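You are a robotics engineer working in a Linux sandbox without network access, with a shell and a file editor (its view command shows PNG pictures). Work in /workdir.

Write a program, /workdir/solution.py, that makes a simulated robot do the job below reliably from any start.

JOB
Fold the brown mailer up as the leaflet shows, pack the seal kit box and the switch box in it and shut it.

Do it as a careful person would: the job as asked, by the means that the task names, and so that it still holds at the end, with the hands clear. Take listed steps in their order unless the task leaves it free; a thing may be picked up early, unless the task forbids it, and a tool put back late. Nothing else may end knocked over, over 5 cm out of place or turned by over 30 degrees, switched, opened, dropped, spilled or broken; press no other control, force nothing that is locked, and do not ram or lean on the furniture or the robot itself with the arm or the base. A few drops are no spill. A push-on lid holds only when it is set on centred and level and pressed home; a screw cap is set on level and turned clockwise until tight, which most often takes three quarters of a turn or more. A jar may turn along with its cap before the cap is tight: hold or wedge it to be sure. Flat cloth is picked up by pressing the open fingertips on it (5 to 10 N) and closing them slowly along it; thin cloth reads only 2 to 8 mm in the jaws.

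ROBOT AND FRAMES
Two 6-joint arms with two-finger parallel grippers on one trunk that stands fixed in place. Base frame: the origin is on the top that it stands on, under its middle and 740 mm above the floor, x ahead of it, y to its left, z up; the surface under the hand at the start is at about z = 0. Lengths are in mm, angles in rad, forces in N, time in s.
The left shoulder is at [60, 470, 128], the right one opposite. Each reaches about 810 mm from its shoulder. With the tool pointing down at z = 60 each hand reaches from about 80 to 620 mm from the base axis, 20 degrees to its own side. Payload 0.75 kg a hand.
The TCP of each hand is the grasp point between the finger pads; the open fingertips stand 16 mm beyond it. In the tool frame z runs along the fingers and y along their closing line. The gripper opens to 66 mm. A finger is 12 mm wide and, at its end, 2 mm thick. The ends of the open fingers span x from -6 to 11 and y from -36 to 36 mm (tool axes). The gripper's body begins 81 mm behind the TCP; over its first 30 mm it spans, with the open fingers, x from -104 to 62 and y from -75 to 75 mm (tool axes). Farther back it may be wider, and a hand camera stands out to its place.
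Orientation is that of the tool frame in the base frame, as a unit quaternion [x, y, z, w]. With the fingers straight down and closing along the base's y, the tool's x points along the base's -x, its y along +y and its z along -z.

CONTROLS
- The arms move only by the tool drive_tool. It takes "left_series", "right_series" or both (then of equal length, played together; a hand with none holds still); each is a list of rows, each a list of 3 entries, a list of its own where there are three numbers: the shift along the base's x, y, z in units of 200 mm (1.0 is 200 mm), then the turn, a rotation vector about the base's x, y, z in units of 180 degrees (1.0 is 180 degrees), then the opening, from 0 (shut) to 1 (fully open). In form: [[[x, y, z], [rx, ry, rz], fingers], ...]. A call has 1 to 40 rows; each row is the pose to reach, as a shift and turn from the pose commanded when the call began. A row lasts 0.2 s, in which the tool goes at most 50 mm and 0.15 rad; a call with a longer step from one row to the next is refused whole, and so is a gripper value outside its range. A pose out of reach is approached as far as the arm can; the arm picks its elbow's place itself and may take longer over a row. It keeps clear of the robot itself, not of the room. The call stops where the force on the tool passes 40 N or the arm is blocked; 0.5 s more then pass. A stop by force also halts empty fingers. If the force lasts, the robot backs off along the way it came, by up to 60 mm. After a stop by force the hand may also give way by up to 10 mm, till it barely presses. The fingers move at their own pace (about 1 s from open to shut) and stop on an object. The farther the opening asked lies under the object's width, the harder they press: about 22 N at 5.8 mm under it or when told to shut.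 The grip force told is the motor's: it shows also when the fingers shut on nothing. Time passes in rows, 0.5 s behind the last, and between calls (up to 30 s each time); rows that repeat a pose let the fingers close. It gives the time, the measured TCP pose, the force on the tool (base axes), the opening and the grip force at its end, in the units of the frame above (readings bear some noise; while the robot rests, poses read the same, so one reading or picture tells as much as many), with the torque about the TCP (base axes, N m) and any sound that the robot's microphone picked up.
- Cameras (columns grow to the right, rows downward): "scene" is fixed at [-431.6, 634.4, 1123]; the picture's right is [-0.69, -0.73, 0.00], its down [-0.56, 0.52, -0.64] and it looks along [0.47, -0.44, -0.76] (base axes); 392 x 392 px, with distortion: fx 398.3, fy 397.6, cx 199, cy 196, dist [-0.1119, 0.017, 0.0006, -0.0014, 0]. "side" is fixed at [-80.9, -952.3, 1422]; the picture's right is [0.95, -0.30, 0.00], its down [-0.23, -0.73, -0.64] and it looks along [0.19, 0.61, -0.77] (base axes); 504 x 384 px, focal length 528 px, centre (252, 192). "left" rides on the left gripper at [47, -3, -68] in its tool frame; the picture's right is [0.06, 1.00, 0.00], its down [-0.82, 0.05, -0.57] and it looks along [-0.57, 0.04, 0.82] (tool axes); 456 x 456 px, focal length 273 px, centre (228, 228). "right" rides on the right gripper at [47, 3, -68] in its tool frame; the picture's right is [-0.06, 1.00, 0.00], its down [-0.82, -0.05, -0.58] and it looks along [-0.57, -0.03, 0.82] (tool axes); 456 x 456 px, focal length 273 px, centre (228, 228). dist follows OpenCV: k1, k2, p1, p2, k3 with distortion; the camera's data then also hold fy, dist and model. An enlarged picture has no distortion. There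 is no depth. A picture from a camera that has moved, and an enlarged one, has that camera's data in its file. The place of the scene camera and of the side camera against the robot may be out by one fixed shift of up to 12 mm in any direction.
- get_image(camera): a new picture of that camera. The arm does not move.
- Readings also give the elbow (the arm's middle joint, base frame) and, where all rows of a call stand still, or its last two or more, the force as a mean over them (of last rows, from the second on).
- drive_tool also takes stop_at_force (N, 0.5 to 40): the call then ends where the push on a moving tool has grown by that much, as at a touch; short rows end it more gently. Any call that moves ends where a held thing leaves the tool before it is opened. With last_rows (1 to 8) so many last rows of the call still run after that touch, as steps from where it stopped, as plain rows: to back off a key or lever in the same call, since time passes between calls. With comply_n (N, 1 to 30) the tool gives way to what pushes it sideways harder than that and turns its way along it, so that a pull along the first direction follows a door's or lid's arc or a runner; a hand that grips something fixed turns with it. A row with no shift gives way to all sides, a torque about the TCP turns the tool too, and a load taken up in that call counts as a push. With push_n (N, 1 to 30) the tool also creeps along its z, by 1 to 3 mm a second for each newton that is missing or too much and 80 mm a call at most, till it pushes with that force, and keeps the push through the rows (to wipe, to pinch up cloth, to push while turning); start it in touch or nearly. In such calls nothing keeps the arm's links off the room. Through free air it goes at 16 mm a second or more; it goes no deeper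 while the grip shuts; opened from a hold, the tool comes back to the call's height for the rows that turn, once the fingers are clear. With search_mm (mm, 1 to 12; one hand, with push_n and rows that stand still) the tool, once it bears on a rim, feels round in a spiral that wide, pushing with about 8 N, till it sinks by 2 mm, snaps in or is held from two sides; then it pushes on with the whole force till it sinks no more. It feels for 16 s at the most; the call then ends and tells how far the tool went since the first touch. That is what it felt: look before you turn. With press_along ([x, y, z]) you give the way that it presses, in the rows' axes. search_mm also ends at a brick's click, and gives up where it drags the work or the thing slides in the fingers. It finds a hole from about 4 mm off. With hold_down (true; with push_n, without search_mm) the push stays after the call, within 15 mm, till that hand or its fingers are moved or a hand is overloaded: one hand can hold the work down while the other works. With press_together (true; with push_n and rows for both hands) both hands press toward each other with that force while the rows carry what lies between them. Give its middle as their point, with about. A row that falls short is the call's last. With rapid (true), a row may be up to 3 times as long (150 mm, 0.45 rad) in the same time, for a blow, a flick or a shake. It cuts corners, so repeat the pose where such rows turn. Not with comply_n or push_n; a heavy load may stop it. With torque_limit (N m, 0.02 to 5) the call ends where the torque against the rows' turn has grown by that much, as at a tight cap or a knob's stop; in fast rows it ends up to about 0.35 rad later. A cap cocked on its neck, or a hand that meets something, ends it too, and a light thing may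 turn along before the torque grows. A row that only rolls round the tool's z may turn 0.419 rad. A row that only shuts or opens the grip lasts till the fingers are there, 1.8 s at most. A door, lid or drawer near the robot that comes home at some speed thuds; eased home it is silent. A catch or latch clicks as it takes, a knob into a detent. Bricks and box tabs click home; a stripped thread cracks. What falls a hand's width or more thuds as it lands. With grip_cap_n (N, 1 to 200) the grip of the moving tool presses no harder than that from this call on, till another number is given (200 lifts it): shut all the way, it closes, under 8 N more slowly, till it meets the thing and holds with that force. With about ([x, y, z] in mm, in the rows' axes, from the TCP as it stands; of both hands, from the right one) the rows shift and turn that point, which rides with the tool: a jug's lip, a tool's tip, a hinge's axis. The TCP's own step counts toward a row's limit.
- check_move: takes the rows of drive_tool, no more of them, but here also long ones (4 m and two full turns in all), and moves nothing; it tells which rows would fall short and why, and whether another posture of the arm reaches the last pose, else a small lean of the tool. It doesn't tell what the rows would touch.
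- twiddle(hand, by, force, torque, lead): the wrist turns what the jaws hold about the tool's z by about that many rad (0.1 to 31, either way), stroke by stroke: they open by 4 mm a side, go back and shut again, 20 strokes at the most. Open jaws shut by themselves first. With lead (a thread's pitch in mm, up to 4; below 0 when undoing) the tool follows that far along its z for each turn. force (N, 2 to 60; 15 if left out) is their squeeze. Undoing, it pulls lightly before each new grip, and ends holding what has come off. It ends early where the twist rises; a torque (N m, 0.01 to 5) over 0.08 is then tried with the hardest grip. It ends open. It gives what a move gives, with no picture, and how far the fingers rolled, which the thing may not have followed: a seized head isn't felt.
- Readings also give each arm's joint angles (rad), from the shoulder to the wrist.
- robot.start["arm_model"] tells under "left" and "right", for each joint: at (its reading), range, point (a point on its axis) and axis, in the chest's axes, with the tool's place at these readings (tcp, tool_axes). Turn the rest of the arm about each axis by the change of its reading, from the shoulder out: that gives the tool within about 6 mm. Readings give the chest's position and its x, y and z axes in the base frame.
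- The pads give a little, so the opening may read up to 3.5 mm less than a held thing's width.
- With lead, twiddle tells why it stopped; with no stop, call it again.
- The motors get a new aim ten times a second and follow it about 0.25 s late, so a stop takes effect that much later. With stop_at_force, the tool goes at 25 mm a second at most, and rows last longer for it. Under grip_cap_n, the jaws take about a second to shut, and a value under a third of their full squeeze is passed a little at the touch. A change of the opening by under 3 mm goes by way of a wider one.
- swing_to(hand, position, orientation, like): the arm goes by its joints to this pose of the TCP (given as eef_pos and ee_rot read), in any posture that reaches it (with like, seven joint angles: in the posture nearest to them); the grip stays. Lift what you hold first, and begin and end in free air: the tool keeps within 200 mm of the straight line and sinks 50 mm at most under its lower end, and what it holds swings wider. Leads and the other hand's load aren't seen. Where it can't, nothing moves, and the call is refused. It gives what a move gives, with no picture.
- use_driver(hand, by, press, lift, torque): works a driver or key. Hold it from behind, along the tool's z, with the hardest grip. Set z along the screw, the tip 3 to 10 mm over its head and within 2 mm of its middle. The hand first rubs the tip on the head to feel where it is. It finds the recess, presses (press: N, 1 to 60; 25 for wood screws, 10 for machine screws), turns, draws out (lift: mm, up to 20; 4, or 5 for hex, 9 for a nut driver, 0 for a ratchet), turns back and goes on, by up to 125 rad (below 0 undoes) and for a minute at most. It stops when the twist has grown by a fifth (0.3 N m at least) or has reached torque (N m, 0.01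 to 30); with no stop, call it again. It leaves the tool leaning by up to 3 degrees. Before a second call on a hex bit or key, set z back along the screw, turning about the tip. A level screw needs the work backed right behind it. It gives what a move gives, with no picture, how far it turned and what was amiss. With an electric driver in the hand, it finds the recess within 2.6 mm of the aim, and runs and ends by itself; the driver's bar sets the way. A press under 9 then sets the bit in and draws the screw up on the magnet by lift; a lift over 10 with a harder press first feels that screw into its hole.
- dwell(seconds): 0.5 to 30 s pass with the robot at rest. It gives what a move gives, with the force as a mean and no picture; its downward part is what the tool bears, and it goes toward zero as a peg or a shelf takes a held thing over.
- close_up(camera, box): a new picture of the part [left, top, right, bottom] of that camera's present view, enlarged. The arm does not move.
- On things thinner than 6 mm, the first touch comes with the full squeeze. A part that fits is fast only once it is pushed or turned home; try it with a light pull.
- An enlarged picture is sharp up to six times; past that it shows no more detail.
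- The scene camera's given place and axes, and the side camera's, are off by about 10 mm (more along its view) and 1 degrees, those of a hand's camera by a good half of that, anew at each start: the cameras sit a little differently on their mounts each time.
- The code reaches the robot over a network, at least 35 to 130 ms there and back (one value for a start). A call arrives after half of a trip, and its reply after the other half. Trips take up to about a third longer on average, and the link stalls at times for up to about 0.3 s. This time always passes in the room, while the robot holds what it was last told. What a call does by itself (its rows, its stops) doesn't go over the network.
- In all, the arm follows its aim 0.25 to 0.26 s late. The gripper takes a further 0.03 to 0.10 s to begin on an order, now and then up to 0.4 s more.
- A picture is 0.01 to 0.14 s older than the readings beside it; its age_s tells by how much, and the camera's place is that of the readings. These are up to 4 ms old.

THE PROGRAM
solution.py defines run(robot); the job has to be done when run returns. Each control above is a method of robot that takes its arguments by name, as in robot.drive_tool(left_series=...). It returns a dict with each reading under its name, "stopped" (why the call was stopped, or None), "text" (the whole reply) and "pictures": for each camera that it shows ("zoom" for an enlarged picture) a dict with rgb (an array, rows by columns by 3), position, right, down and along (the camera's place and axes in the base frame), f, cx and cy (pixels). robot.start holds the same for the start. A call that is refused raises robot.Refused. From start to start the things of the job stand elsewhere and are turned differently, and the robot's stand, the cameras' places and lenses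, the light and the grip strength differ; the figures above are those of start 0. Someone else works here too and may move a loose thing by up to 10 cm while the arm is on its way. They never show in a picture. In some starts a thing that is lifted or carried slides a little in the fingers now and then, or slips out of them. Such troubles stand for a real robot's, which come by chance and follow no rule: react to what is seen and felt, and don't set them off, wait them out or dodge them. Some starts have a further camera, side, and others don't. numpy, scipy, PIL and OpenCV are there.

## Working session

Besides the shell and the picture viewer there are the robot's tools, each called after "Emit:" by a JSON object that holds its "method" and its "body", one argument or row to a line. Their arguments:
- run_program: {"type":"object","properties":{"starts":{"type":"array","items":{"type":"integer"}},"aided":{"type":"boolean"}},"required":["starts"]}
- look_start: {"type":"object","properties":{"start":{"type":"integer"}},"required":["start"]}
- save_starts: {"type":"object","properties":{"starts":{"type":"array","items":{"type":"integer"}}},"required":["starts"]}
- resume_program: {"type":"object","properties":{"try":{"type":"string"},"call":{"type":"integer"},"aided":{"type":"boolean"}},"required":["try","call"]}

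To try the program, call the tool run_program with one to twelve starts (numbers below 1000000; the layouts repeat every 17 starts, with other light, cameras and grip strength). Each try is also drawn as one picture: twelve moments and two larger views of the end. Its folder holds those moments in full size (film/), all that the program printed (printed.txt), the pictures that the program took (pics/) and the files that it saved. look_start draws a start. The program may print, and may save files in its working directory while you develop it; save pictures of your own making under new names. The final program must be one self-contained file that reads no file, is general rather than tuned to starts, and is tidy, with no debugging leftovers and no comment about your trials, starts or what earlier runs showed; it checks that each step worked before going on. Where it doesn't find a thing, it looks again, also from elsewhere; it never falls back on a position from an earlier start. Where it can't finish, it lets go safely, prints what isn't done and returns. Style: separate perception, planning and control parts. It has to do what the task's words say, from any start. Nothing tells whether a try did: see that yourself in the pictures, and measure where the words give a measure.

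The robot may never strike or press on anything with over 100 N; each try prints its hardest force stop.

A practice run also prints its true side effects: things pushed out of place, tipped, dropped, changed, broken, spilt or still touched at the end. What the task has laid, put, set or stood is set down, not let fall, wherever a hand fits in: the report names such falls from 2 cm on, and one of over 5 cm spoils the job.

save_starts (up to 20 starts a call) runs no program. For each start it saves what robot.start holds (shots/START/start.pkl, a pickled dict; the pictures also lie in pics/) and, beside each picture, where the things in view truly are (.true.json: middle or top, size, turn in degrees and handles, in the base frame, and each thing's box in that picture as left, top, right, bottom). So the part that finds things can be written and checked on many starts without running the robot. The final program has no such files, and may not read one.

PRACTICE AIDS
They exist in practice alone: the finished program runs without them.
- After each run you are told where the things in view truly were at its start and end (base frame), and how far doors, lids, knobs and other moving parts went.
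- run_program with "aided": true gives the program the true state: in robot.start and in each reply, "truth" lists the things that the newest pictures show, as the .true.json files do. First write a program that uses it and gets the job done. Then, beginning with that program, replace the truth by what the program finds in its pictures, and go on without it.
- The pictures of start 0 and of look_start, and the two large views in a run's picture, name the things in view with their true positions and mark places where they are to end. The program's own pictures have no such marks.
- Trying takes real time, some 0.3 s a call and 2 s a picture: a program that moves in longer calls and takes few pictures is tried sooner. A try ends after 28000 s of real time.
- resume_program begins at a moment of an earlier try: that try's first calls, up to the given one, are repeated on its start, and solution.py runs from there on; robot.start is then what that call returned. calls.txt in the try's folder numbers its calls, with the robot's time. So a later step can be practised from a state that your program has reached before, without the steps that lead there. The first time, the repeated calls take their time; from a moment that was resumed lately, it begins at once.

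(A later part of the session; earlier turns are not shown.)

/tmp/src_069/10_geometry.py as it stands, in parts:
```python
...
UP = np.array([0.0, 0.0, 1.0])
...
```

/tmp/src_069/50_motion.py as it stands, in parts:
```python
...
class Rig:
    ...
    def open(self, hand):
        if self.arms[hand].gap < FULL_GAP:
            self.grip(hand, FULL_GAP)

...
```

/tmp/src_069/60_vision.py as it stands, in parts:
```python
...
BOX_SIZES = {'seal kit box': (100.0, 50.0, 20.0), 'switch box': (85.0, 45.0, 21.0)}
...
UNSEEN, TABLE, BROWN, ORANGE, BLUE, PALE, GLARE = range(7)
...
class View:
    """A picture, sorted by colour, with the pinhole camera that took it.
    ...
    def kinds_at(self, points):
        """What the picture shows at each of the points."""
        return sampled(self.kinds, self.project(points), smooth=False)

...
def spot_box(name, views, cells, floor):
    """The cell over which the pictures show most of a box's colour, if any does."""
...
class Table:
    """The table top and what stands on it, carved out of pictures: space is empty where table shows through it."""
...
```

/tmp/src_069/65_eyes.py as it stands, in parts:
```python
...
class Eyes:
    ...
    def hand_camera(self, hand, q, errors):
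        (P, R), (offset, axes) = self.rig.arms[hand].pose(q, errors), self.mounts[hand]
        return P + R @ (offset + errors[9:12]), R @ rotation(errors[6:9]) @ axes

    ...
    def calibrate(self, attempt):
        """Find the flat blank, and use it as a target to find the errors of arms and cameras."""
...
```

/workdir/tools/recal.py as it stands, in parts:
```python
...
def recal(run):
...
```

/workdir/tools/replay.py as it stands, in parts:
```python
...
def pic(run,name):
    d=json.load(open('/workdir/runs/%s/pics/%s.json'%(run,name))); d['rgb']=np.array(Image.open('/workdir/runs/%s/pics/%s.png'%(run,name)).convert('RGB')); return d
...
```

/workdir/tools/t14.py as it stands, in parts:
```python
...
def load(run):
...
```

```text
truly, parts that move: brown mailer right lid wing turns from 90 (shut) to 0 (open) degrees: 0 at the start, 0 to 153.5 on the way, 91.8 at the end; brown mailer left lid wing turns from 90 (shut) to 0 (open) degrees: 0 at the start, 0 to 152.5 on the way, 91.1 at the end; brown mailer right back ear turns from 90 (shut) to 0 (open) degrees: 0 at the start, -2.9 to 130.8 on the way, 89.6 at the end; brown mailer tuck flap turns from 90 (shut) to 0 (open) degrees: -0 at the start, -31.4 to 107.8 on the way, 88.5 at the end; brown mailer left back ear turns from 90 (shut) to 0 (open) degrees: 0 at the start, -13.6 to 130 on the way, 89.6 at the end; brown mailer lid turns from 90 (shut) to 0 (open) degrees: -0 at the start, -2.9 to 91.1 on the way, 91.1 at the end; brown mailer right inner wall turns from 90 (shut) to 0 (open) degrees: 0 at the start, -0.2 to 110.6 on the way, 96.5 at the end; brown mailer right wall top turns from 90 (shut) to 0 (open) degrees: 0 at the start, -0.5 to 99.1 on the way, 82.9 at the end

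start 51119: the program ran to its end; ended at 897 s after 852 calls; force stops 0; side effects: none; picture: runs/069_start51119/film.png
truly, at the start (base frame, mm): brown mailer middle [143.0, 189.0, 2.0], turned -117.0 degrees; seal kit box middle [547.0, -53.0, 10.0], turned -113.0 degrees; brown mailer inside top [146.0, 187.0, 3.0], turned -117.0 degrees; switch box middle [108.0, -165.0, 11.0], turned 169.0 degrees; mailer leaflet middle [557.0, 275.0, 133.0], turned -80.0 degrees; brown mailer left back ear middle [283.0, 254.0, 2.0], turned to 0.0 degrees (shut 90.0, open 0.0); brown mailer left inner wall middle [238.0, 372.0, 2.0], turned to 0.0 degrees (shut 90.0, open 0.0); brown mailer left wall top middle [221.0, 340.0, 2.0], turned to 0.0 degrees (shut 90.0, open 0.0); brown mailer left lid wing middle [363.0, 201.0, 2.0], turned to 0.0 degrees (shut 90.0, open 0.0); brown mailer left outer wall middle [204.0, 306.0, 2.0], turned to 0.0 degrees (shut 90.0, open 0.0); stapler arm middle [581.0, -425.0, 41.0], turned to -0.0 degrees (shut 0.0, open 9.0); brown mailer back wall middle [228.0, 145.0, 2.0], turned to -0.0 degrees (shut 90.0, open 0.0); brown mailer left front ear middle [116.0, 341.0, 2.0], turned to -0.0 degrees (shut 90.0, open 0.0); brown mailer lid middle [311.0, 102.0, 2.0], turned to -0.0 degrees (shut 90.0, open 0.0); stapler middle [580.0, -425.0, 16.0], turned 20.0 degrees; brown mailer tuck flap middle [391.0, 60.0, 2.0], turned to -0.0 degrees (shut 90.0, open 0.0)
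truly, at the end (base frame, mm): brown mailer middle [143.0, 189.0, 2.0], turned -117.0 degrees; seal kit box middle [547.0, -53.0, 10.0], turned -113.0 degrees; brown mailer inside top [146.0, 187.0, 3.0], turned -117.0 degrees; switch box middle [108.0, -165.0, 11.0], turned 169.0 degrees
truly, parts that move: brown mailer left back ear turns from 90 (shut) to 0 (open) degrees: 0 at the start, 0 to 0 on the way, 0 at the end; brown mailer left inner wall turns from 90 (shut) to 0 (open) degrees: 0 at the start, 0 to 0 on the way, 0 at the end; brown mailer left wall top turns from 90 (shut) to 0 (open) degrees: 0 at the start, 0 to 0 on the way, 0 at the end; brown mailer left lid wing turns from 90 (shut) to 0 (open) degrees: 0 at the start, 0 to 0 on the way, 0 at the end; brown mailer left outer wall turns from 90 (shut) to 0 (open) degrees: 0 at the start, 0 to 0 on the way, 0 at the end; stapler arm turns from 0 (shut) to 9 (open) degrees: -0 at the start, -0 to -0 on the way, -0 at the end; brown mailer back wall turns from 90 (shut) to 0 (open) degrees: -0 at the start, -0 to -0 on the way, -0 at the end; brown mailer left front ear turns from 90 (shut) to 0 (open) degrees: -0 at the start, -0 to -0 on the way, -0 at the end
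getting ready: the switch box is not to be seen
getting ready: the switch box is not to be seen
getting ready: the switch box is not to be seen
getting ready: the switch box is not to be seen
Given up: the mailer and the boxes were not all found. Not done: the whole job.

start 478549: the program ran to its end; ended at 1380 s after 751 calls; force stops 0; side effects: none; picture: runs/069_start478549/film.png
truly, at the start (base frame, mm): brown mailer middle [84.0, 179.0, 2.0], turned -124.0 degrees; seal kit box middle [416.0, -77.0, 10.0], turned -118.0 degrees; brown mailer inside top [87.0, 177.0, 3.0], turned -124.0 degrees; switch box middle [265.0, -206.0, 11.0], turned -25.0 degrees; brown mailer tuck flap middle [315.0, 21.0, 2.0], turned to -0.0 degrees (shut 90.0, open 0.0); brown mailer left lid wing middle [304.0, 165.0, 2.0], turned to 0.0 degrees (shut 90.0, open 0.0); brown mailer lid middle [240.0, 72.0, 2.0], turned to -0.0 degrees (shut 90.0, open 0.0); brown mailer left back ear middle [231.0, 227.0, 2.0], turned to 0.0 degrees (shut 90.0, open 0.0); brown mailer right lid wing middle [177.0, -21.0, 2.0], turned to 0.0 degrees (shut 90.0, open 0.0); mailer leaflet middle [588.0, 90.0, 133.0], turned -89.0 degrees; brown mailer left inner wall middle [200.0, 350.0, 2.0], turned to 0.0 degrees (shut 90.0, open 0.0); brown mailer left wall top middle [180.0, 319.0, 2.0], turned to 0.0 degrees (shut 90.0, open 0.0); brown mailer left outer wall middle [159.0, 289.0, 2.0], turned to 0.0 degrees (shut 90.0, open 0.0); brown mailer back wall middle [163.0, 125.0, 2.0], turned to -0.0 degrees (shut 90.0, open 0.0); brown mailer right back ear middle [92.0, 25.0, 2.0], turned to 0.0 degrees (shut 90.0, open 0.0); brown mailer left front ear middle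 [75.0, 333.0, 2.0], turned to -0.0 degrees (shut 90.0, open 0.0)
truly, at the end (base frame, mm): brown mailer middle [277.0, 1.0, 2.0], turned -90.0 degrees; seal kit box middle [284.0, 29.0, 13.0], turned 0.0 degrees; brown mailer inside top [281.0, 1.0, 3.0], turned -90.0 degrees; switch box middle [283.0, -31.0, 14.0], turned 180.0 degrees; brown mailer left wall top middle [276.0, 96.0, 70.0], turned to 84.7 degrees (shut 90.0, open 0.0); brown mailer right wall top middle [278.0, -95.0, 70.0], turned to 81.2 degrees (shut 90.0, open 0.0); brown mailer left lid wing middle [277.0, 87.0, 42.0], turned to 90.7 degrees (shut 90.0, open 0.0); brown mailer right lid wing middle [278.0, -86.0, 42.0], turned to 91.4 degrees (shut 90.0, open 0.0); brown mailer left front ear middle [240.0, 95.0, 36.0], turned to 89.5 degrees (shut 90.0, open 0.0); brown mailer right front ear middle [241.0, -95.0, 36.0], turned to 89.5 degrees (shut 90.0, open 0.0); brown mailer left outer wall middle [276.0, 99.0, 36.0], turned to 89.6 degrees (shut 90.0, open 0.0); brown mailer right outer wall middle [278.0, -98.0, 36.0], turned to 89.7 degrees (shut 90.0, open 0.0); brown mailer left inner wall middle [276.0, 92.0, 37.0], turned to 94.7 degrees (shut 90.0, open 0.0); brown mailer right inner wall middle [277.0, -91.0, 37.0], turned to 98.2 degrees (shut 90.0, open 0.0); brown mailer left back ear middle [309.0, 96.0, 34.0], turned to 89.6 degrees (shut 90.0, open 0.0); brown mailer right back ear middle [311.0, -94.0, 34.0], turned to 89.6 degrees (shut 90.0, open 0.0)
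truly, parts that move: brown mailer tuck flap turns from 90 (shut) to 0 (open) degrees: -0 at the start, -29.1 to 105.8 on the way, 88.5 at the end; brown mailer left lid wing turns from 90 (shut) to 0 (open) degrees: 0 at the start, 0 to 151.8 on the way, 90.7 at the end; brown mailer lid turns from 90 (shut) to 0 (open) degrees: -0 at the start, -3 to 91.1 on the way, 91.1 at the end; brown mailer left back ear turns from 90 (shut) to 0 (open) degrees: 0 at the start, -13.8 to 130.5 on the way, 89.6 at the end; brown mailer right lid wing turns from 90 (shut) to 0 (open) degrees: 0 at the start, 0 to 152.9 on the way, 91.4 at the end; brown mailer left inner wall turns from 90 (shut) to 0 (open) degrees: 0 at the start, 0 to 107.3 on the way, 94.7 at the end; brown mailer left wall top turns from 90 (shut) to 0 (open) degrees: 0 at the start, -0.4 to 99.5 on the way, 84.7 at the end; brown mailer left outer wall turns from 90 (shut) to 0 (open) degrees: 0 at the start, -2.3 to 90.4 on the way, 89.6 at the end

start 894066: the program ran to its end; ended at 365 s after 266 calls; force stops 0; side effects: none; picture: runs/069_start894066/film.png
truly, at the start (base frame, mm): brown mailer middle [82.0, 188.0, 2.0], turned -79.0 degrees; seal kit box middle [211.0, -99.0, 10.0], turned 115.0 degrees; brown mailer inside top [86.0, 189.0, 3.0], turned -79.0 degrees; switch box middle [132.0, -270.0, 11.0], turned -127.0 degrees; brown mailer tuck flap middle [356.0, 243.0, 2.0], turned to -0.0 degrees (shut 90.0, open 0.0); brown mailer right lid wing middle [290.0, 115.0, 2.0], turned to 0.0 degrees (shut 90.0, open 0.0); brown mailer left lid wing middle [246.0, 336.0, 2.0], turned to 0.0 degrees (shut 90.0, open 0.0); brown mailer right back ear middle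 [198.0, 87.0, 2.0], turned to 0.0 degrees (shut 90.0, open 0.0); brown mailer right inner wall middle [122.0, -14.0, 2.0], turned to 0.0 degrees (shut 90.0, open 0.0); brown mailer right wall top middle [115.0, 22.0, 2.0], turned to 0.0 degrees (shut 90.0, open 0.0); brown mailer lid middle [267.0, 226.0, 2.0], turned to -0.0 degrees (shut 90.0, open 0.0); brown mailer right outer wall middle [108.0, 58.0, 2.0], turned to 0.0 degrees (shut 90.0, open 0.0); mailer leaflet middle [553.0, 84.0, 133.0], turned -87.0 degrees; brown mailer left back ear middle [150.0, 327.0, 2.0], turned to 0.0 degrees (shut 90.0, open 0.0); brown mailer back wall middle [175.0, 207.0, 2.0], turned to -0.0 degrees (shut 90.0, open 0.0); brown mailer right front ear middle [14.0, 49.0, 2.0], turned to -0.0 degrees (shut 90.0, open 0.0)
truly, at the end (base frame, mm): brown mailer middle [82.0, 188.0, 2.0], turned -79.0 degrees; seal kit box middle [418.0, -320.0, 10.0], turned 180.0 degrees; brown mailer inside top [86.0, 189.0, 3.0], turned -79.0 degrees; switch box middle [132.0, -270.0, 11.0], turned -127.0 degrees; brown mailer right inner wall middle [122.0, -14.0, 2.0], turned to 0.0 degrees (shut 90.0, open 0.0); brown mailer right wall top middle [115.0, 22.0, 2.0], turned to 0.0 degrees (shut 90.0, open 0.0); brown mailer left back ear middle [150.0, 327.0, 2.0], turned to 0.0 degrees (shut 90.0, open 0.0); brown mailer right outer wall middle [108.0, 58.0, 2.0], turned to 0.0 degrees (shut 90.0, open 0.0); brown mailer left wall top middle [48.0, 355.0, 2.0], turned to 0.0 degrees (shut 90.0, open 0.0); brown mailer left outer wall middle [55.0, 318.0, 2.0], turned to 0.0 degrees (shut 90.0, open 0.0); brown mailer left inner wall middle [41.0, 391.0, 2.0], turned to 0.0 degrees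 (shut 90.0, open 0.0); brown mailer right front ear middle [14.0, 49.0, 2.0], turned to -0.0 degrees (shut 90.0, open 0.0); brown mailer left lid wing middle [246.0, 336.0, 2.0], turned to 0.0 degrees (shut 90.0, open 0.0); brown mailer right back ear middle [198.0, 87.0, 2.0], turned to 0.0 degrees (shut 90.0, open 0.0); brown mailer back wall middle [175.0, 207.0, 2.0], turned to -0.0 degrees (shut 90.0, open 0.0); brown mailer left front ear middle [-35.0, 290.0, 2.0], turned to -0.0 degrees (shut 90.0, open 0.0)
truly, parts that move: brown mailer tuck flap turns from 90 (shut) to 0 (open) degrees: -0 at the start, -0 to -0 on the way, -0 at the end; brown mailer right lid wing turns from 90 (shut) to 0 (open) degrees: 0 at the start, 0 to 0 on the way, 0 at the end; brown mailer left lid wing turns from 90 (shut) to 0 (open) degrees: 0 at the start, 0 to 0 on the way, 0 at the end; brown mailer right back ear turns from 90 (shut) to 0 (open) degrees: 0 at the start, 0 to 0 on the way, 0 at the end; brown mailer right inner wall turns from 90 (shut) to 0 (open) degrees: 0 at the start, 0 to 0 on the way, 0 at the end; brown mailer right wall top turns from 90 (shut) to 0 (open) degrees: 0 at the start, 0 to 0 on the way, 0 at the end; brown mailer lid turns from 90 (shut) to 0 (open) degrees: -0 at the start, -0 to -0 on the way, -0 at the end; brown mailer right outer wall turns from 90 (shut) to 0 (open) degrees: 0 at the start, 0 to 0 on the way, 0 at the end
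clearing the seal kit box away: the seal kit box is not in the fingers
clearing the switch box away: there is no place for the switch box
clearing the switch box away: there is no place for the switch box
clearing the switch box away: there is no place for the switch box
clearing the switch box away: there is no place for the switch box
clearing the switch box away: there is no place for the switch box
clearing the switch box away: there is no place for the switch box
Given up: clearing the switch box away keeps failing. Not done: clearing the switch box away, sliding the blank into reach, raising the back wall, bringing the mailer back, raising the front wall, bringing the mailer back, folding the left back ear in, folding the right back ear in, folding the left front ear in, folding the right front ear in, lifting the left flap, lifting the right flap, rolling the left wall, rolling the right wall, packing the seal kit box, packing the switch box, folding the left wing in, folding the right wing in, folding the tuck in, shutting the lid.

start 110714: the program ran to its end; ended at 1440 s after 777 calls; force stops 0; side effects: none; picture: runs/069_start110714/film.png
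truly, at the start (base frame, mm): brown mailer middle [98.0, 174.0, 2.0], turned -61.0 degrees; seal kit box middle [350.0, -30.0, 10.0], turned 21.0 degrees; brown mailer inside top [101.0, 176.0, 3.0], turned -61.0 degrees; switch box middle [352.0, -274.0, 11.0], turned -153.0 degrees; brown mailer tuck flap middle [343.0, 308.0, 2.0], turned to -0.0 degrees (shut 90.0, open 0.0); brown mailer right lid wing middle [318.0, 167.0, 2.0], turned to 0.0 degrees (shut 90.0, open 0.0); brown mailer lid middle [264.0, 265.0, 2.0], turned to -0.0 degrees (shut 90.0, open 0.0); mailer leaflet middle [554.0, 166.0, 133.0], turned -86.0 degrees; brown mailer right inner wall middle [197.0, -7.0, 2.0], turned to 0.0 degrees (shut 90.0, open 0.0); brown mailer back wall middle [182.0, 220.0, 2.0], turned to -0.0 degrees (shut 90.0, open 0.0); brown mailer right back ear middle [239.0, 112.0, 2.0], turned to 0.0 degrees (shut 90.0, open 0.0); brown mailer right wall top middle [179.0, 25.0, 2.0], turned to 0.0 degrees (shut 90.0, open 0.0); brown mailer left lid wing middle [210.0, 364.0, 2.0], turned to 0.0 degrees (shut 90.0, open 0.0); brown mailer right outer wall middle [161.0, 58.0, 2.0], turned to 0.0 degrees (shut 90.0, open 0.0); brown mailer left back ear middle [121.0, 327.0, 2.0], turned to 0.0 degrees (shut 90.0, open 0.0); brown mailer right front ear middle [74.0, 21.0, 2.0], turned to -0.0 degrees (shut 90.0, open 0.0)
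truly, at the end (base frame, mm): brown mailer middle [277.0, 4.0, 2.0], turned -90.0 degrees; seal kit box middle [282.0, 35.0, 13.0], turned 0.0 degrees; brown mailer inside top [281.0, 4.0, 3.0], turned -90.0 degrees; switch box middle [284.0, -27.0, 14.0], turned -180.0 degrees; brown mailer right wall top middle [277.0, -91.0, 70.0], turned to 85.1 degrees (shut 90.0, open 0.0); brown mailer left wall top middle [276.0, 100.0, 70.0], turned to 81.6 degrees (shut 90.0, open 0.0); brown mailer right lid wing middle [278.0, -82.0, 42.0], turned to 91.7 degrees (shut 90.0, open 0.0); brown mailer right front ear middle [242.0, -91.0, 35.0], turned to 89.5 degrees (shut 90.0, open 0.0); brown mailer right outer wall middle [277.0, -94.0, 36.0], turned to 89.6 degrees (shut 90.0, open 0.0); brown mailer right inner wall middle [277.0, -87.0, 37.0], turned to 94.3 degrees (shut 90.0, open 0.0); brown mailer left lid wing middle [277.0, 91.0, 42.0], turned to 91.0 degrees (shut 90.0, open 0.0); brown mailer left front ear middle [241.0, 99.0, 35.0], turned to 89.5 degrees (shut 90.0, open 0.0); brown mailer left outer wall middle [276.0, 103.0, 36.0], turned to 89.6 degrees (shut 90.0, open 0.0); brown mailer left inner wall middle [276.0, 96.0, 37.0], turned to 97.7 degrees (shut 90.0, open 0.0); brown mailer right back ear middle [310.0, -91.0, 34.0], turned to 89.6 degrees (shut 90.0, open 0.0); brown mailer lid middle [277.0, 4.0, 67.0], turned to 91.1 degrees (shut 90.0, open 0.0)
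truly, parts that move: brown mailer tuck flap turns from 90 (shut) to 0 (open) degrees: -0 at the start, -32.4 to 108.6 on the way, 88.5 at the end; brown mailer right lid wing turns from 90 (shut) to 0 (open) degrees: 0 at the start, 0 to 153.3 on the way, 91.7 at the end; brown mailer lid turns from 90 (shut) to 0 (open) degrees: -0 at the start, -1.1 to 91.1 on the way, 91.1 at the end; brown mailer right inner wall turns from 90 (shut) to 0 (open) degrees: 0 at the start, 0 to 110.7 on the way, 94.3 at the end; brown mailer back wall turns from 90 (shut) to 0 (open) degrees: -0 at the start, -0 to 143 on the way, 91.1 at the end; brown mailer right back ear turns from 90 (shut) to 0 (open) degrees: 0 at the start, -14.7 to 130.6 on the way, 89.6 at the end; brown mailer right wall top turns from 90 (shut) to 0 (open) degrees: 0 at the start, -0.5 to 99.3 on the way, 85.1 at the end; brown mailer left lid wing turns from 90 (shut) to 0 (open) degrees: 0 at the start, 0 to 152.2 on the way, 91 at the end

start 256747: the program ran to its end; ended at 1458 s after 783 calls; force stops 0; side effects: none; picture: runs/069_start256747/film.png
truly, at the start (base frame, mm): brown mailer middle [150.0, 200.0, 2.0], turned -125.0 degrees; seal kit box middle [365.0, -125.0, 10.0], turned -134.0 degrees; brown mailer inside top [153.0, 198.0, 3.0], turned -125.0 degrees; switch box middle [147.0, -182.0, 11.0], turned 30.0 degrees; brown mailer tuck flap middle [379.0, 38.0, 2.0], turned to -0.0 degrees (shut 90.0, open 0.0); brown mailer right lid wing middle [240.0, -2.0, 2.0], turned to 0.0 degrees (shut 90.0, open 0.0); brown mailer left back ear middle [298.0, 246.0, 2.0], turned to 0.0 degrees (shut 90.0, open 0.0); brown mailer left lid wing middle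 [370.0, 182.0, 2.0], turned to 0.0 degrees (shut 90.0, open 0.0); brown mailer lid middle [305.0, 91.0, 2.0], turned to -0.0 degrees (shut 90.0, open 0.0); brown mailer left outer wall middle [227.0, 308.0, 2.0], turned to 0.0 degrees (shut 90.0, open 0.0); brown mailer left wall top middle [248.0, 339.0, 2.0], turned to 0.0 degrees (shut 90.0, open 0.0); brown mailer left inner wall middle [269.0, 369.0, 2.0], turned to 0.0 degrees (shut 90.0, open 0.0); brown mailer back wall middle [228.0, 145.0, 2.0], turned to -0.0 degrees (shut 90.0, open 0.0); brown mailer right back ear middle [156.0, 45.0, 2.0], turned to 0.0 degrees (shut 90.0, open 0.0); mailer leaflet middle [610.0, 148.0, 133.0], turned -90.0 degrees; brown mailer left front ear middle [144.0, 354.0, 2.0], turned to -0.0 degrees (shut 90.0, open 0.0)
truly, at the end (base frame, mm): brown mailer middle [279.0, -2.0, 2.0], turned -90.0 degrees; seal kit box middle [279.0, 28.0, 13.0], turned 0.0 degrees; switch box middle [283.0, -32.0, 14.0], turned -1.0 degrees; brown mailer right wall top middle [279.0, -97.0, 70.0], turned to 80.7 degrees (shut 90.0, open 0.0); brown mailer left wall top middle [279.0, 94.0, 70.0], turned to 83.8 degrees (shut 90.0, open 0.0); brown mailer right lid wing middle [280.0, -88.0, 42.0], turned to 92.0 degrees (shut 90.0, open 0.0); brown mailer right front ear middle [243.0, -97.0, 36.0], turned to 89.5 degrees (shut 90.0, open 0.0); brown mailer right outer wall middle [279.0, -100.0, 36.0], turned to 89.7 degrees (shut 90.0, open 0.0); brown mailer right inner wall middle [279.0, -93.0, 37.0], turned to 98.7 degrees (shut 90.0, open 0.0); brown mailer left lid wing middle [280.0, 85.0, 42.0], turned to 91.7 degrees (shut 90.0, open 0.0); brown mailer left front ear middle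 [243.0, 94.0, 36.0], turned to 89.5 degrees (shut 90.0, open 0.0); brown mailer left outer wall middle [279.0, 97.0, 36.0], turned to 89.6 degrees (shut 90.0, open 0.0); brown mailer left inner wall middle [279.0, 90.0, 37.0], turned to 95.6 degrees (shut 90.0, open 0.0); brown mailer right back ear middle [312.0, -97.0, 34.0], turned to 89.6 degrees (shut 90.0, open 0.0); brown mailer left back ear middle [313.0, 93.0, 34.0], turned to 89.6 degrees (shut 90.0, open 0.0); brown mailer lid middle [279.0, -2.0, 67.0], turned to 91.1 degrees (shut 90.0, open 0.0)
truly, parts that move: brown mailer tuck flap turns from 90 (shut) to 0 (open) degrees: -0 at the start, -33 to 113 on the way, 88.5 at the end; brown mailer right lid wing turns from 90 (shut) to 0 (open) degrees: 0 at the start, 0 to 153.9 on the way, 92 at the end; brown mailer left back ear turns from 90 (shut) to 0 (open) degrees: 0 at the start, -11.3 to 130.3 on the way, 89.6 at the end; brown mailer left lid wing turns from 90 (shut) to 0 (open) degrees: 0 at the start, 0 to 153.6 on the way, 91.7 at the end; brown mailer lid turns from 90 (shut) to 0 (open) degrees: -0 at the start, -1.9 to 91.1 on the way, 91.1 at the end; brown mailer left outer wall turns from 90 (shut) to 0 (open) degrees: 0 at the start, -1 to 90.4 on the way, 89.6 at the end; brown mailer left wall top turns from 90 (shut) to 0 (open) degrees: 0 at the start, -0.5 to 98.9 on the way, 83.8 at the end; brown mailer left inner wall turns from 90 (shut) to 0 (open) degrees: 0 at the start, 0 to 108.8 on the way, 95.6 at the end

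start 685430: the program ran to its end; ended at 1415 s after 776 calls; force stops 0; side effects: none; picture: runs/069_start685430/film.png
truly, at the start (base frame, mm): brown mailer middle [141.0, 142.0, 2.0], turned -107.0 degrees; seal kit box middle [421.0, 5.0, 13.0], turned -151.0 degrees; brown mailer inside top [145.0, 141.0, 3.0], turned -107.0 degrees; switch box middle [334.0, -280.0, 11.0], turned -82.0 degrees; brown mailer left lid wing middle [356.0, 194.0, 2.0], turned to 0.0 degrees (shut 90.0, open 0.0); brown mailer left back ear middle [267.0, 232.0, 2.0], turned to 0.0 degrees (shut 90.0, open 0.0); brown mailer right lid wing middle [290.0, -21.0, 2.0], turned to 0.0 degrees (shut 90.0, open 0.0); brown mailer lid middle [322.0, 87.0, 2.0], turned to -0.0 degrees (shut 90.0, open 0.0); brown mailer tuck flap middle [409.0, 60.0, 2.0], turned to -0.0 degrees (shut 90.0, open 0.0); brown mailer back wall middle [233.0, 114.0, 2.0], turned to -0.0 degrees (shut 90.0, open 0.0); brown mailer right back ear middle [195.0, -3.0, 2.0], turned to 0.0 degrees (shut 90.0, open 0.0); brown mailer left outer wall middle [180.0, 269.0, 2.0], turned to -0.0 degrees (shut 90.0, open 0.0); brown mailer left wall top middle [191.0, 304.0, 2.0], turned to -0.0 degrees (shut 90.0, open 0.0); brown mailer left inner wall middle [202.0, 340.0, 2.0], turned to -0.0 degrees (shut 90.0, open 0.0); mailer leaflet middle [601.0, 129.0, 133.0], turned -91.0 degrees; brown mailer right wall top middle [91.0, -20.0, 2.0], turned to -0.0 degrees (shut 90.0, open 0.0)
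truly, at the end (base frame, mm): brown mailer middle [276.0, 3.0, 2.0], turned -88.0 degrees; seal kit box middle [277.0, 34.0, 13.0], turned -179.0 degrees; brown mailer inside top [280.0, 3.0, 3.0], turned -88.0 degrees; switch box middle [279.0, -27.0, 14.0], turned 1.0 degrees; brown mailer right wall top middle [279.0, -92.0, 70.0], turned to 84.3 degrees (shut 90.0, open 0.0); brown mailer left wall top middle [272.0, 98.0, 70.0], turned to 82.5 degrees (shut 90.0, open 0.0); brown mailer right lid wing middle [279.0, -83.0, 42.0], turned to 91.4 degrees (shut 90.0, open 0.0); brown mailer right front ear middle [243.0, -93.0, 36.0], turned to 89.5 degrees (shut 90.0, open 0.0); brown mailer left lid wing middle [273.0, 89.0, 42.0], turned to 91.1 degrees (shut 90.0, open 0.0); brown mailer right outer wall middle [279.0, -96.0, 36.0], turned to 89.6 degrees (shut 90.0, open 0.0); brown mailer right inner wall middle [279.0, -89.0, 37.0], turned to 95.0 degrees (shut 90.0, open 0.0); brown mailer left front ear middle [236.0, 97.0, 36.0], turned to 89.5 degrees (shut 90.0, open 0.0); brown mailer left outer wall middle [272.0, 101.0, 36.0], turned to 89.6 degrees (shut 90.0, open 0.0); brown mailer left inner wall middle [273.0, 94.0, 37.0], turned to 96.8 degrees (shut 90.0, open 0.0); brown mailer right back ear middle [312.0, -91.0, 34.0], turned to 89.6 degrees (shut 90.0, open 0.0); brown mailer left back ear middle [306.0, 99.0, 34.0], turned to 89.6 degrees (shut 90.0, open 0.0)
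truly, parts that move: brown mailer left lid wing turns from 90 (shut) to 0 (open) degrees: 0 at the start, 0 to 152.5 on the way, 91.1 at the end; brown mailer left back ear turns from 90 (shut) to 0 (open) degrees: 0 at the start, -13.2 to 130.1 on the way, 89.6 at the end; brown mailer right lid wing turns from 90 (shut) to 0 (open) degrees: 0 at the start, 0 to 152.9 on the way, 91.4 at the end; brown mailer lid turns from 90 (shut) to 0 (open) degrees: -0 at the start, -2.6 to 91.1 on the way, 91.1 at the end; brown mailer tuck flap turns from 90 (shut) to 0 (open) degrees: -0 at the start, -28.6 to 111.5 on the way, 88.5 at the end; brown mailer back wall turns from 90 (shut) to 0 (open) degrees: -0 at the start, -0 to 142.5 on the way, 91.1 at the end; brown mailer right back ear turns from 90 (shut) to 0 (open) degrees: 0 at the start, -13.7 to 130.4 on the way, 89.6 at the end; brown mailer left outer wall turns from 90 (shut) to 0 (open) degrees: -0 at the start, -3 to 90.4 on the way, 89.6 at the end
```

```bash
cd /workdir; sed -n 95,150p src/60_vision.py; grep -n "def classify" -A32 src/60_vision.py; sed -n 28,56p src/60_vision.py; ls runs/069_start778405 runs/069_start778405/pics | head -120 | tr '\n' ' '; cat tools/recal.py
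```

```text
def sampled(picture, pixels, smooth=True):
    where = (pixels if pixels.ndim == 3 else pixels[:, None]).astype(np.float32) - 0.5
    values = cv2.remap(picture, where, None, cv2.INTER_LINEAR if smooth else cv2.INTER_NEAREST)
    return values.reshape(pixels.shape[:-1])


UNSEEN, TABLE, BROWN, ORANGE, BLUE, PALE, GLARE = range(7)
BOX_COLOURS = {'seal kit box': ORANGE, 'switch box': BLUE}


class View:
    """A picture, sorted by colour, with the pinhole camera that took it.

    The robot counts as UNSEEN. GLARE is overexposed, and may be card as well as something white.
    """

    def __init__(self, picture, position, axes):
        self.position, self.axes = position, axes
        self.f, self.centre = picture['f'], np.array([picture['cx'], picture['cy']])
        r, g, b = cv2.split(cv2.GaussianBlur(picture['rgb'].astype(np.float32), (0, 0), 0.8))
        self.warmth, self.light = r - b, np.log(r + g + b + 15)
        red, yellow = (r - g) / (r + g + b + 15), (g - b) / (r + g + b + 15)
        self.tints = {ORANGE: red, BLUE: -red - yellow}
        self.kinds = np.full(r.shape, PALE, np.uint8)
        self.kinds[(yellow - red > 0.08) & (yellow > 0.012) & (red < -0.025) & (2 * g - r - b > 20)] = TABLE
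        self.kinds[(r > 244) & (g > 240)] = GLARE
        self.kinds[(red > -0.003) & (r - b > 14) & ((yellow > 0.04) & (red + yellow > 0.06) | (r > 244) & (g - b > 16))] = BROWN
        ruddy = (yellow < 0.72 * red) | (red > np.where(r > 240, 0.08, 0.135))
        self.kinds[(red > 0.06) & (yellow > 0.25 * red) & ruddy] = ORANGE
        self.kinds[(red + yellow < -0.17) & ((b > 70) | (yellow < -0.1))] = BLUE
        dark = ((self.kinds == PALE) & (r + g + b < 390)).astype(np.uint8)
        dark = cv2.dilate(cv2.morphologyEx(dark, cv2.MORPH_OPEN, np.ones((7, 7))), np.ones((5, 5)))
        self.kinds[dark > 0] = UNSEEN

    def project(self, points):
        local = (points - self.position) @ self.axes
        return np.clip(self.centre + self.f * local[..., :2] / np.maximum(local[..., 2:], 1e-3), -9e3, 9e3)

    def kinds_at(self, points):
        """What the picture shows at each of the points."""
        return sampled(self.kinds, self.project(points), smooth=False)

    def match(self, mailer, reach):
        """Pair the visible edges of a mailer with the nearest edges in the picture, up to `reach` pixels off.

        A rim is an edge with no card behind it; the others show as a change of shade.
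        """
        frames = panel_frames(mailer)
        axes, points = frames[0][EDGE_PANEL], placed_points(frames, EDGE_PANEL, EDGE_POINT)
        out, up, sight = np.einsum('nij,nj->ni', axes, EDGE_OUT), axes[:, :, 2], points - self.position
        distance = np.linalg.norm(sight, axis=1)
        across = np.cross(sight, np.cross(up, out))
        across *= (np.sign((across * out).sum(1)) / np.linalg.norm(across, axis=1))[:, None]
        beside = points + across * (CARD / 2 + 2.5 * distance / self.f)[:, None]
        behind, depth = first_hits(frames, self.position, beside)
        masks[0, min(u0, u1):max(u0, u1), min(v0, v1):max(v0, v1)] = False
    return masks


EDGE_PANEL, EDGE_POINT, EDGE_OUT = outline_samples(4.5)
PANEL_MASKS = panel_masks()
FACE_SAMPLES = np.argwhere(PANEL_MASKS[:, ::14, 1::14]) * (1, 14, 14) - (0, 400, 399)


def panel_frames(mailer):
    R, t = zip(*map(mailer.frame, PANELS))
    return np.array(R), np.array(t)


def placed_points(frames, panels, points):
    return np.einsum('nij,nj->ni', frames[0][panels], points) + frames[1][panels]


def face_points(mailer):
    """Points spread over all panels."""
    flat = np.column_stack([FACE_SAMPLES[:, 1:], np.full(len(FACE_SAMPLES), CARD / 2)])
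    return placed_points(panel_frames(mailer), FACE_SAMPLES[:, 0], flat)


def first_hits(frames, origin, through):
    """The first panel on each ray through a point, and how far along it is hit (1 is at the point)."""
    R, t = frames
    start = np.einsum('pj,pjk->pk', origin - t, R)[:, None]
    heading = (through - origin) @ R
runs/069_start778405: calls.txt film film.png pics printed.txt solution.py  runs/069_start778405/pics: 000_left.json 000_left.png 000_right.json 000_right.png 000_scene.json 000_scene.png 000_side.json 000_side.png 008_left.json 008_left.png 010_right.json 010_right.png 011_zoom.json 011_zoom.png 012_zoom.json 012_zoom.png 017_left.json 017_left.png 019_right.json 019_right.png 020_zoom.json 020_zoom.png 021_zoom.json 021_zoom.png 025_left.json 025_left.png 028_left.json 028_left.png 032_left.json 032_left.png 035_left.json 035_left.png 040_left.json 040_left.png 044_left.json 044_left.png 047_left.json 047_left.png 051_left.json 051_left.png 054_left.json 054_left.png 058_left.json 058_left.png 062_left.json 062_left.png 065_left.json 065_left.png 069_left.json 069_left.png 072_left.json 072_left.png 079_right.json 079_right.png 082_right.json 082_right.png 086_right.json 086_right.png 089_right.json 089_right.png 093_right.json 093_right.png 096_right.json 096_right.png 100_right.json 100_right.png 103_right.json 103_right.png 107_right.json 107_right.png 110_right.json 110_right.png 114_right.json 114_right.png 119_right.json 119_right.png 122_right.json 122_right.png 126_right.json 126_right.png 129_zoom.json 129_zoom.png 131_zoom.json 131_zoom.png 135_left.json 135_left.png 138_right.json 138_right.png 139_zoom.json 139_zoom.png 140_zoom.json 140_zoom.png 144_left.json 144_left.png 146_right.json 146_right.png 148_zoom.json 148_zoom.png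 149_zoom.json 149_zoom.png 152_right.json 152_right.png 158_right.json 158_right.png 165_left.json 165_left.png 167_right.json 167_right.png 168_zoom.json 168_zoom.png 169_zoom.json # J=recal(run): the job with the calibration that an unaided run had, made again from its pictures (cached)
exec(open('/workdir/tools/replay.py').read())
def names_of(run): return sorted((os.path.basename(f)[:-4] for f in glob.glob('/workdir/runs/%s/pics/*.png'%run)),key=lambda n:int(n.split('_')[0]))
def recal(run):
    class R: pass
    R.start=pickle.load(open('/workdir/shots/%s/start.pkl'%run.split('start')[1],'rb'))
    J=Job(R); cache='/tmp/st/cal_%s.pkl'%run
    if os.path.exists(cache):
        e,J.eyes.fixed,J.mailer,J.planner.table=pickle.load(open(cache,'rb'))
        for h in SIGN: J.rig.arms[h].errors=e[h]
        return J
    names=[n for n in names_of(run) if int(n.split('_')[0])>0]; E=J.eyes; Q={}
    def hand_view(hand):
        assert names[0].endswith(hand),(names[0],hand)
        d=pic(run,names.pop(0)); position,axes=camera_of(d); off,ax=E.mounts[hand]; Rr=axes@ax.T
        Q[hand]=solve_joints(hand,position-Rr@off,Rr,False)
        return View(d,*E.hand_camera(hand,Q[hand],J.rig.arms[hand].errors))
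    def fixed_view(name,points=None):
        assert names[0].endswith('zoom'); return View(pic(run,names.pop(0)),*E.fixed[name])
    def postures(hand,blank,count):
        n=0
        while names[n].endswith(hand): n+=1
        return range(n)
    E.hand_view,E.fixed_view,E.calibration_postures=hand_view,fixed_view,postures
    J.rig.joints=lambda h:Q[h]; J.rig.open=J.rig.rise=J.rig.travel_to=lambda *a:None
    J.mailer,_=E.calibrate(0)
    pickle.dump(({h:a.errors for h,a in J.rig.arms.items()},E.fixed,J.mailer,J.planner.table),open(cache,'wb'))
    return recal(run)
```

```bash
cd /workdir; for s in 778405 51119; do ls runs/069_start$s/pics | grep png | awk -F_ '$1>=140 && $1<=200' | tr '\n' ' '; echo; done; python3 - <<'E'
import cv2,glob,numpy as np
rows=[]
for s in (778405,51119):
    fs=[f for f in sorted(glob.glob(f'/workdir/runs/069_start{s}/pics/*.png')) if 143<=int(f.split('/')[-1].split('_')[0])<=200 and 'right' in f][:4]
    print(fs); rows.append(np.hstack([cv2.resize(cv2.imread(f),(380,380)) for f in fs]))
cv2.imwrite('/workdir/view/b.png',np.vstack(rows))
E
```

```text
140_zoom.png 144_left.png 146_right.png 148_zoom.png 149_zoom.png 152_right.png 158_right.png 165_left.png 167_right.png 168_zoom.png 169_zoom.png 174_left.png 176_right.png 177_zoom.png 178_zoom.png 181_right.png 188_left.png 190_right.png 191_zoom.png 192_zoom.png 197_left.png 199_right.png 200_zoom.png 
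143_left.png 145_right.png 146_zoom.png 147_zoom.png 150_right.png 155_left.png 162_left.png 164_right.png 165_zoom.png 166_zoom.png 171_left.png 173_right.png 174_zoom.png 175_zoom.png 180_left.png 185_left.png 187_right.png 189_zoom.png 190_zoom.png 194_left.png 196_right.png 197_zoom.png 198_zoom.png 
['/workdir/runs/069_start778405/pics/146_right.png', '/workdir/runs/069_start778405/pics/152_right.png', '/workdir/runs/069_start778405/pics/158_right.png', '/workdir/runs/069_start778405/pics/167_right.png']
['/workdir/runs/069_start51119/pics/145_right.png', '/workdir/runs/069_start51119/pics/150_right.png', '/workdir/runs/069_start51119/pics/164_right.png', '/workdir/runs/069_start51119/pics/173_right.png']
```

View /workdir/view/b.png

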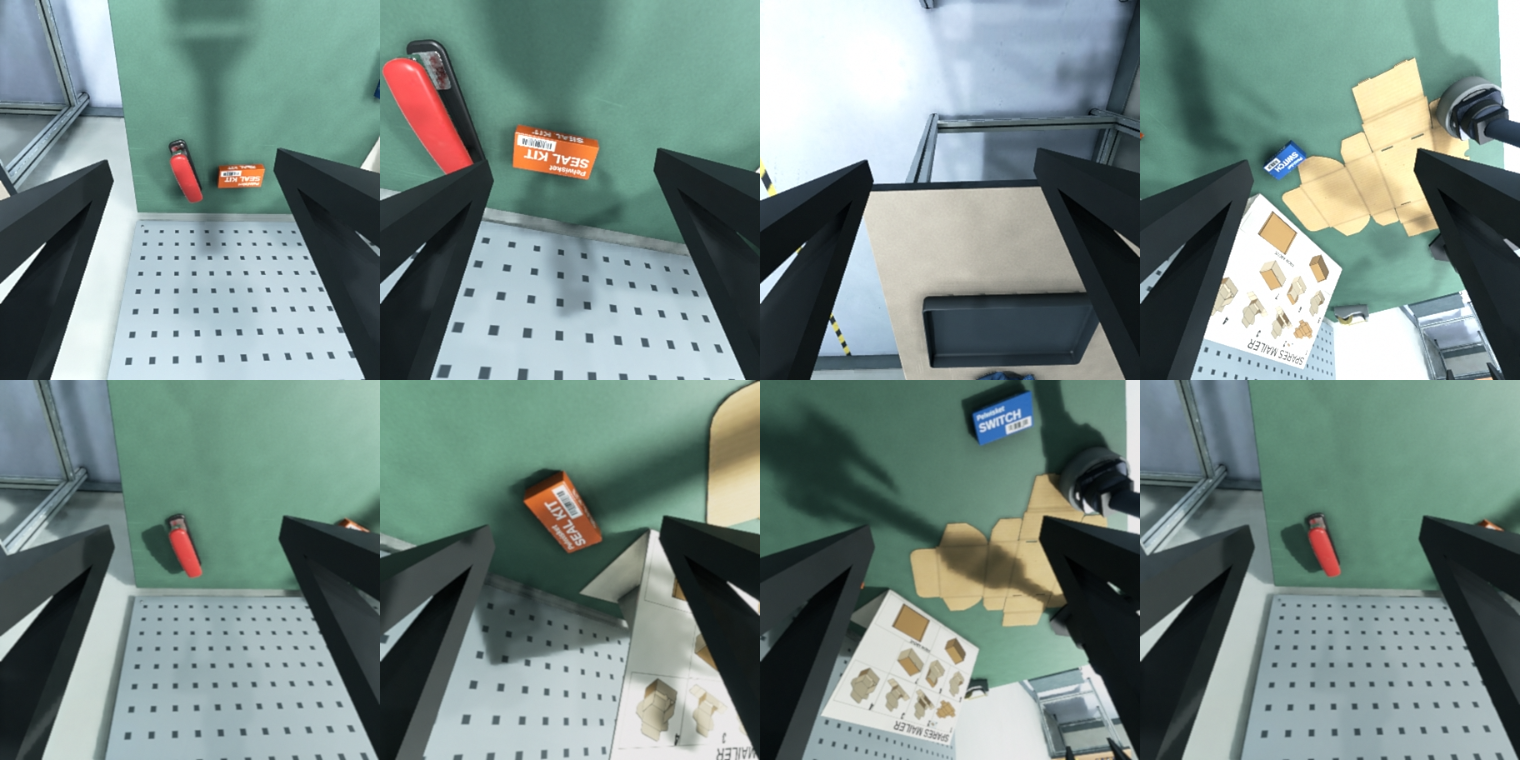

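Emit:
{"method": "save_starts", "body": {
  "starts": [778405,51119,894066,257596,535307]
}}

```text
shots/778405: start.pkl, pics/000_scene.true.json, pics/000_right.true.json, pics/000_left.true.json, pics/000_side.true.json
shots/51119: start.pkl, pics/000_scene.true.json, pics/000_right.true.json, pics/000_left.true.json, pics/000_side.true.json
shots/894066: start.pkl, pics/000_scene.true.json, pics/000_right.true.json, pics/000_left.true.json, pics/000_side.true.json
shots/257596: start.pkl, pics/000_scene.true.json, pics/000_right.true.json, pics/000_left.true.json, pics/000_side.true.json
shots/535307: start.pkl, pics/000_scene.true.json, pics/000_right.true.json, pics/000_left.true.json, pics/000_side.true.json
```

```bash
cd /workdir; export OMP_NUM_THREADS=1; cat tools/replay.py | head -20; python3 - <<'E'
s=open('tools/recal.py').read()
s=s.replace("e,J.eyes.fixed,J.mailer,J.planner.table=pickle.load(open(cache,'rb'))","e,J.eyes.fixed,J.mailer,J.planner.table,J.shots=pickle.load(open(cache,'rb')); J.views=[View(pic(run,n),p,a) for n,p,a in J.shots]")
s=s.replace("/tmp/st/cal_%s","/tmp/st/cal2_%s")
s=s.replace("d=pic(run,names.pop(0)); position","n=names.pop(0); d=pic(run,n); position").replace("return View(d,*E.hand_camera(hand,Q[hand],J.rig.arms[hand].errors))","v=View(d,*E.hand_camera(hand,Q[hand],J.rig.arms[hand].errors)); v.n=n; return v")
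s=s.replace("return View(pic(run,names.pop(0)),*E.fixed[name])","n=names.pop(0); v=View(pic(run,n),*E.fixed[name]); v.n=n; return v")
s=s.replace("J.mailer,_=E.calibrate(0)","J.mailer,views=E.calibrate(0)").replace("J.mailer,J.planner.table),open","J.mailer,J.planner.table,[(v.n,v.position,v.axes) for v in views]),open")
open('tools/recal.py','w').write(s)
E
cat > /tmp/r1.py <<'E'
import sys
exec(open('/workdir/tools/recal.py').read())
J=recal(sys.argv[1]); print(sys.argv[1],len(J.views),list(J.eyes.fixed),[ (b:=spot_box(n,J.views,Table.CELLS,0.)) and b[1:3] for n in BOX_SIZES])
E
time (for s in 778405 51119 894066 257596; do echo 069_start$s; done | xargs -P2 -n1 python3 /tmp/r1.py)
```

```text
# views of an unaided run, with the calibration of a logged run of the same start
exec(open('/workdir/tools/st.py').read())
import json
from PIL import Image
def pic(run,name):
    d=json.load(open('/workdir/runs/%s/pics/%s.json'%(run,name))); d['rgb']=np.array(Image.open('/workdir/runs/%s/pics/%s.png'%(run,name)).convert('RGB')); return d
def view_from(J,run,name):
    d=pic(run,name); kind=name.split('_')[1]; position,axes=camera_of(d)
    if kind in SIGN:
        off,ax=J.eyes.mounts[kind]; R=axes@ax.T; P=position-R@off
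        return View(d,*J.eyes.hand_camera(kind,solve_joints(kind,P,R,False),J.rig.arms[kind].errors))
    c=min(J.eyes.fixed,key=lambda c:np.linalg.norm(J.eyes.fixed[c][0]-position)); return View(d,*J.eyes.fixed[c])
def looks_of(run):
    names=sorted(os.path.basename(f)[:-4] for f in glob.glob('/workdir/runs/%s/pics/*.png'%run)); out=[]
    for i,n in enumerate(names[:-2]):
        if n.endswith('left') and names[i+1].endswith('right') and names[i+2].endswith('zoom'):
            k=i+3+(i+3<len(names) and int(names[i+3][:3])==int(names[i+2][:3])+1); out.append(names[i:k])
    return out
def drawn(m,V):
    out=[]
069_start778405 36 ['scene', 'side'] [(np.float64(580.0), np.float64(-280.0)), (np.float64(70.0), np.float64(-790.0))]
069_start51119 36 ['scene', 'side'] [(np.float64(550.0), np.float64(-40.0)), (np.float64(-70.0), np.float64(430.0))]
069_start894066 36 ['scene', 'side'] [(np.float64(220.0), np.float64(-110.0)), (np.float64(140.0), np.float64(-240.0))]
069_start257596 36 ['scene', 'side'] [(np.float64(580.0), np.float64(-270.0)), (np.float64(280.0), np.float64(-120.0))]
real	0m12.543s
user	0m22.614s
sys	0m1.645s
```

```bash
cd /workdir; export OMP_NUM_THREADS=1; cat > /tmp/r2.py <<'E'
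import sys
exec(open('/workdir/tools/recal.py').read())
rows=[]
for run in sys.argv[1:]:
    J=recal('069_start'+run); t=J.planner.table; ims=[]
    kinds=np.array([v.kinds_at(Table.CELLS+18*UP) for v in J.views])
    for c in (BLUE,ORANGE):
        share=(kinds==c).sum(0)/((kinds!=UNSEEN).sum(0)+.5); ims.append(np.dstack([share*255,share*255,np.maximum(share*255,t.top*70)]))
    ims.append(np.dstack([np.minimum(t.heights*2+(t.heights>0)*80,255),t.top*90,t.top*0]))
    rows.append(np.hstack([cv2.resize(i[::-1,::-1].astype(np.uint8),None,fx=3,fy=3,interpolation=0) for i in ims]))
cv2.imwrite('/workdir/view/b.png',np.vstack(rows))
E
python3 /tmp/r2.py 778405 51119 894066
```

```text
(no output)
```

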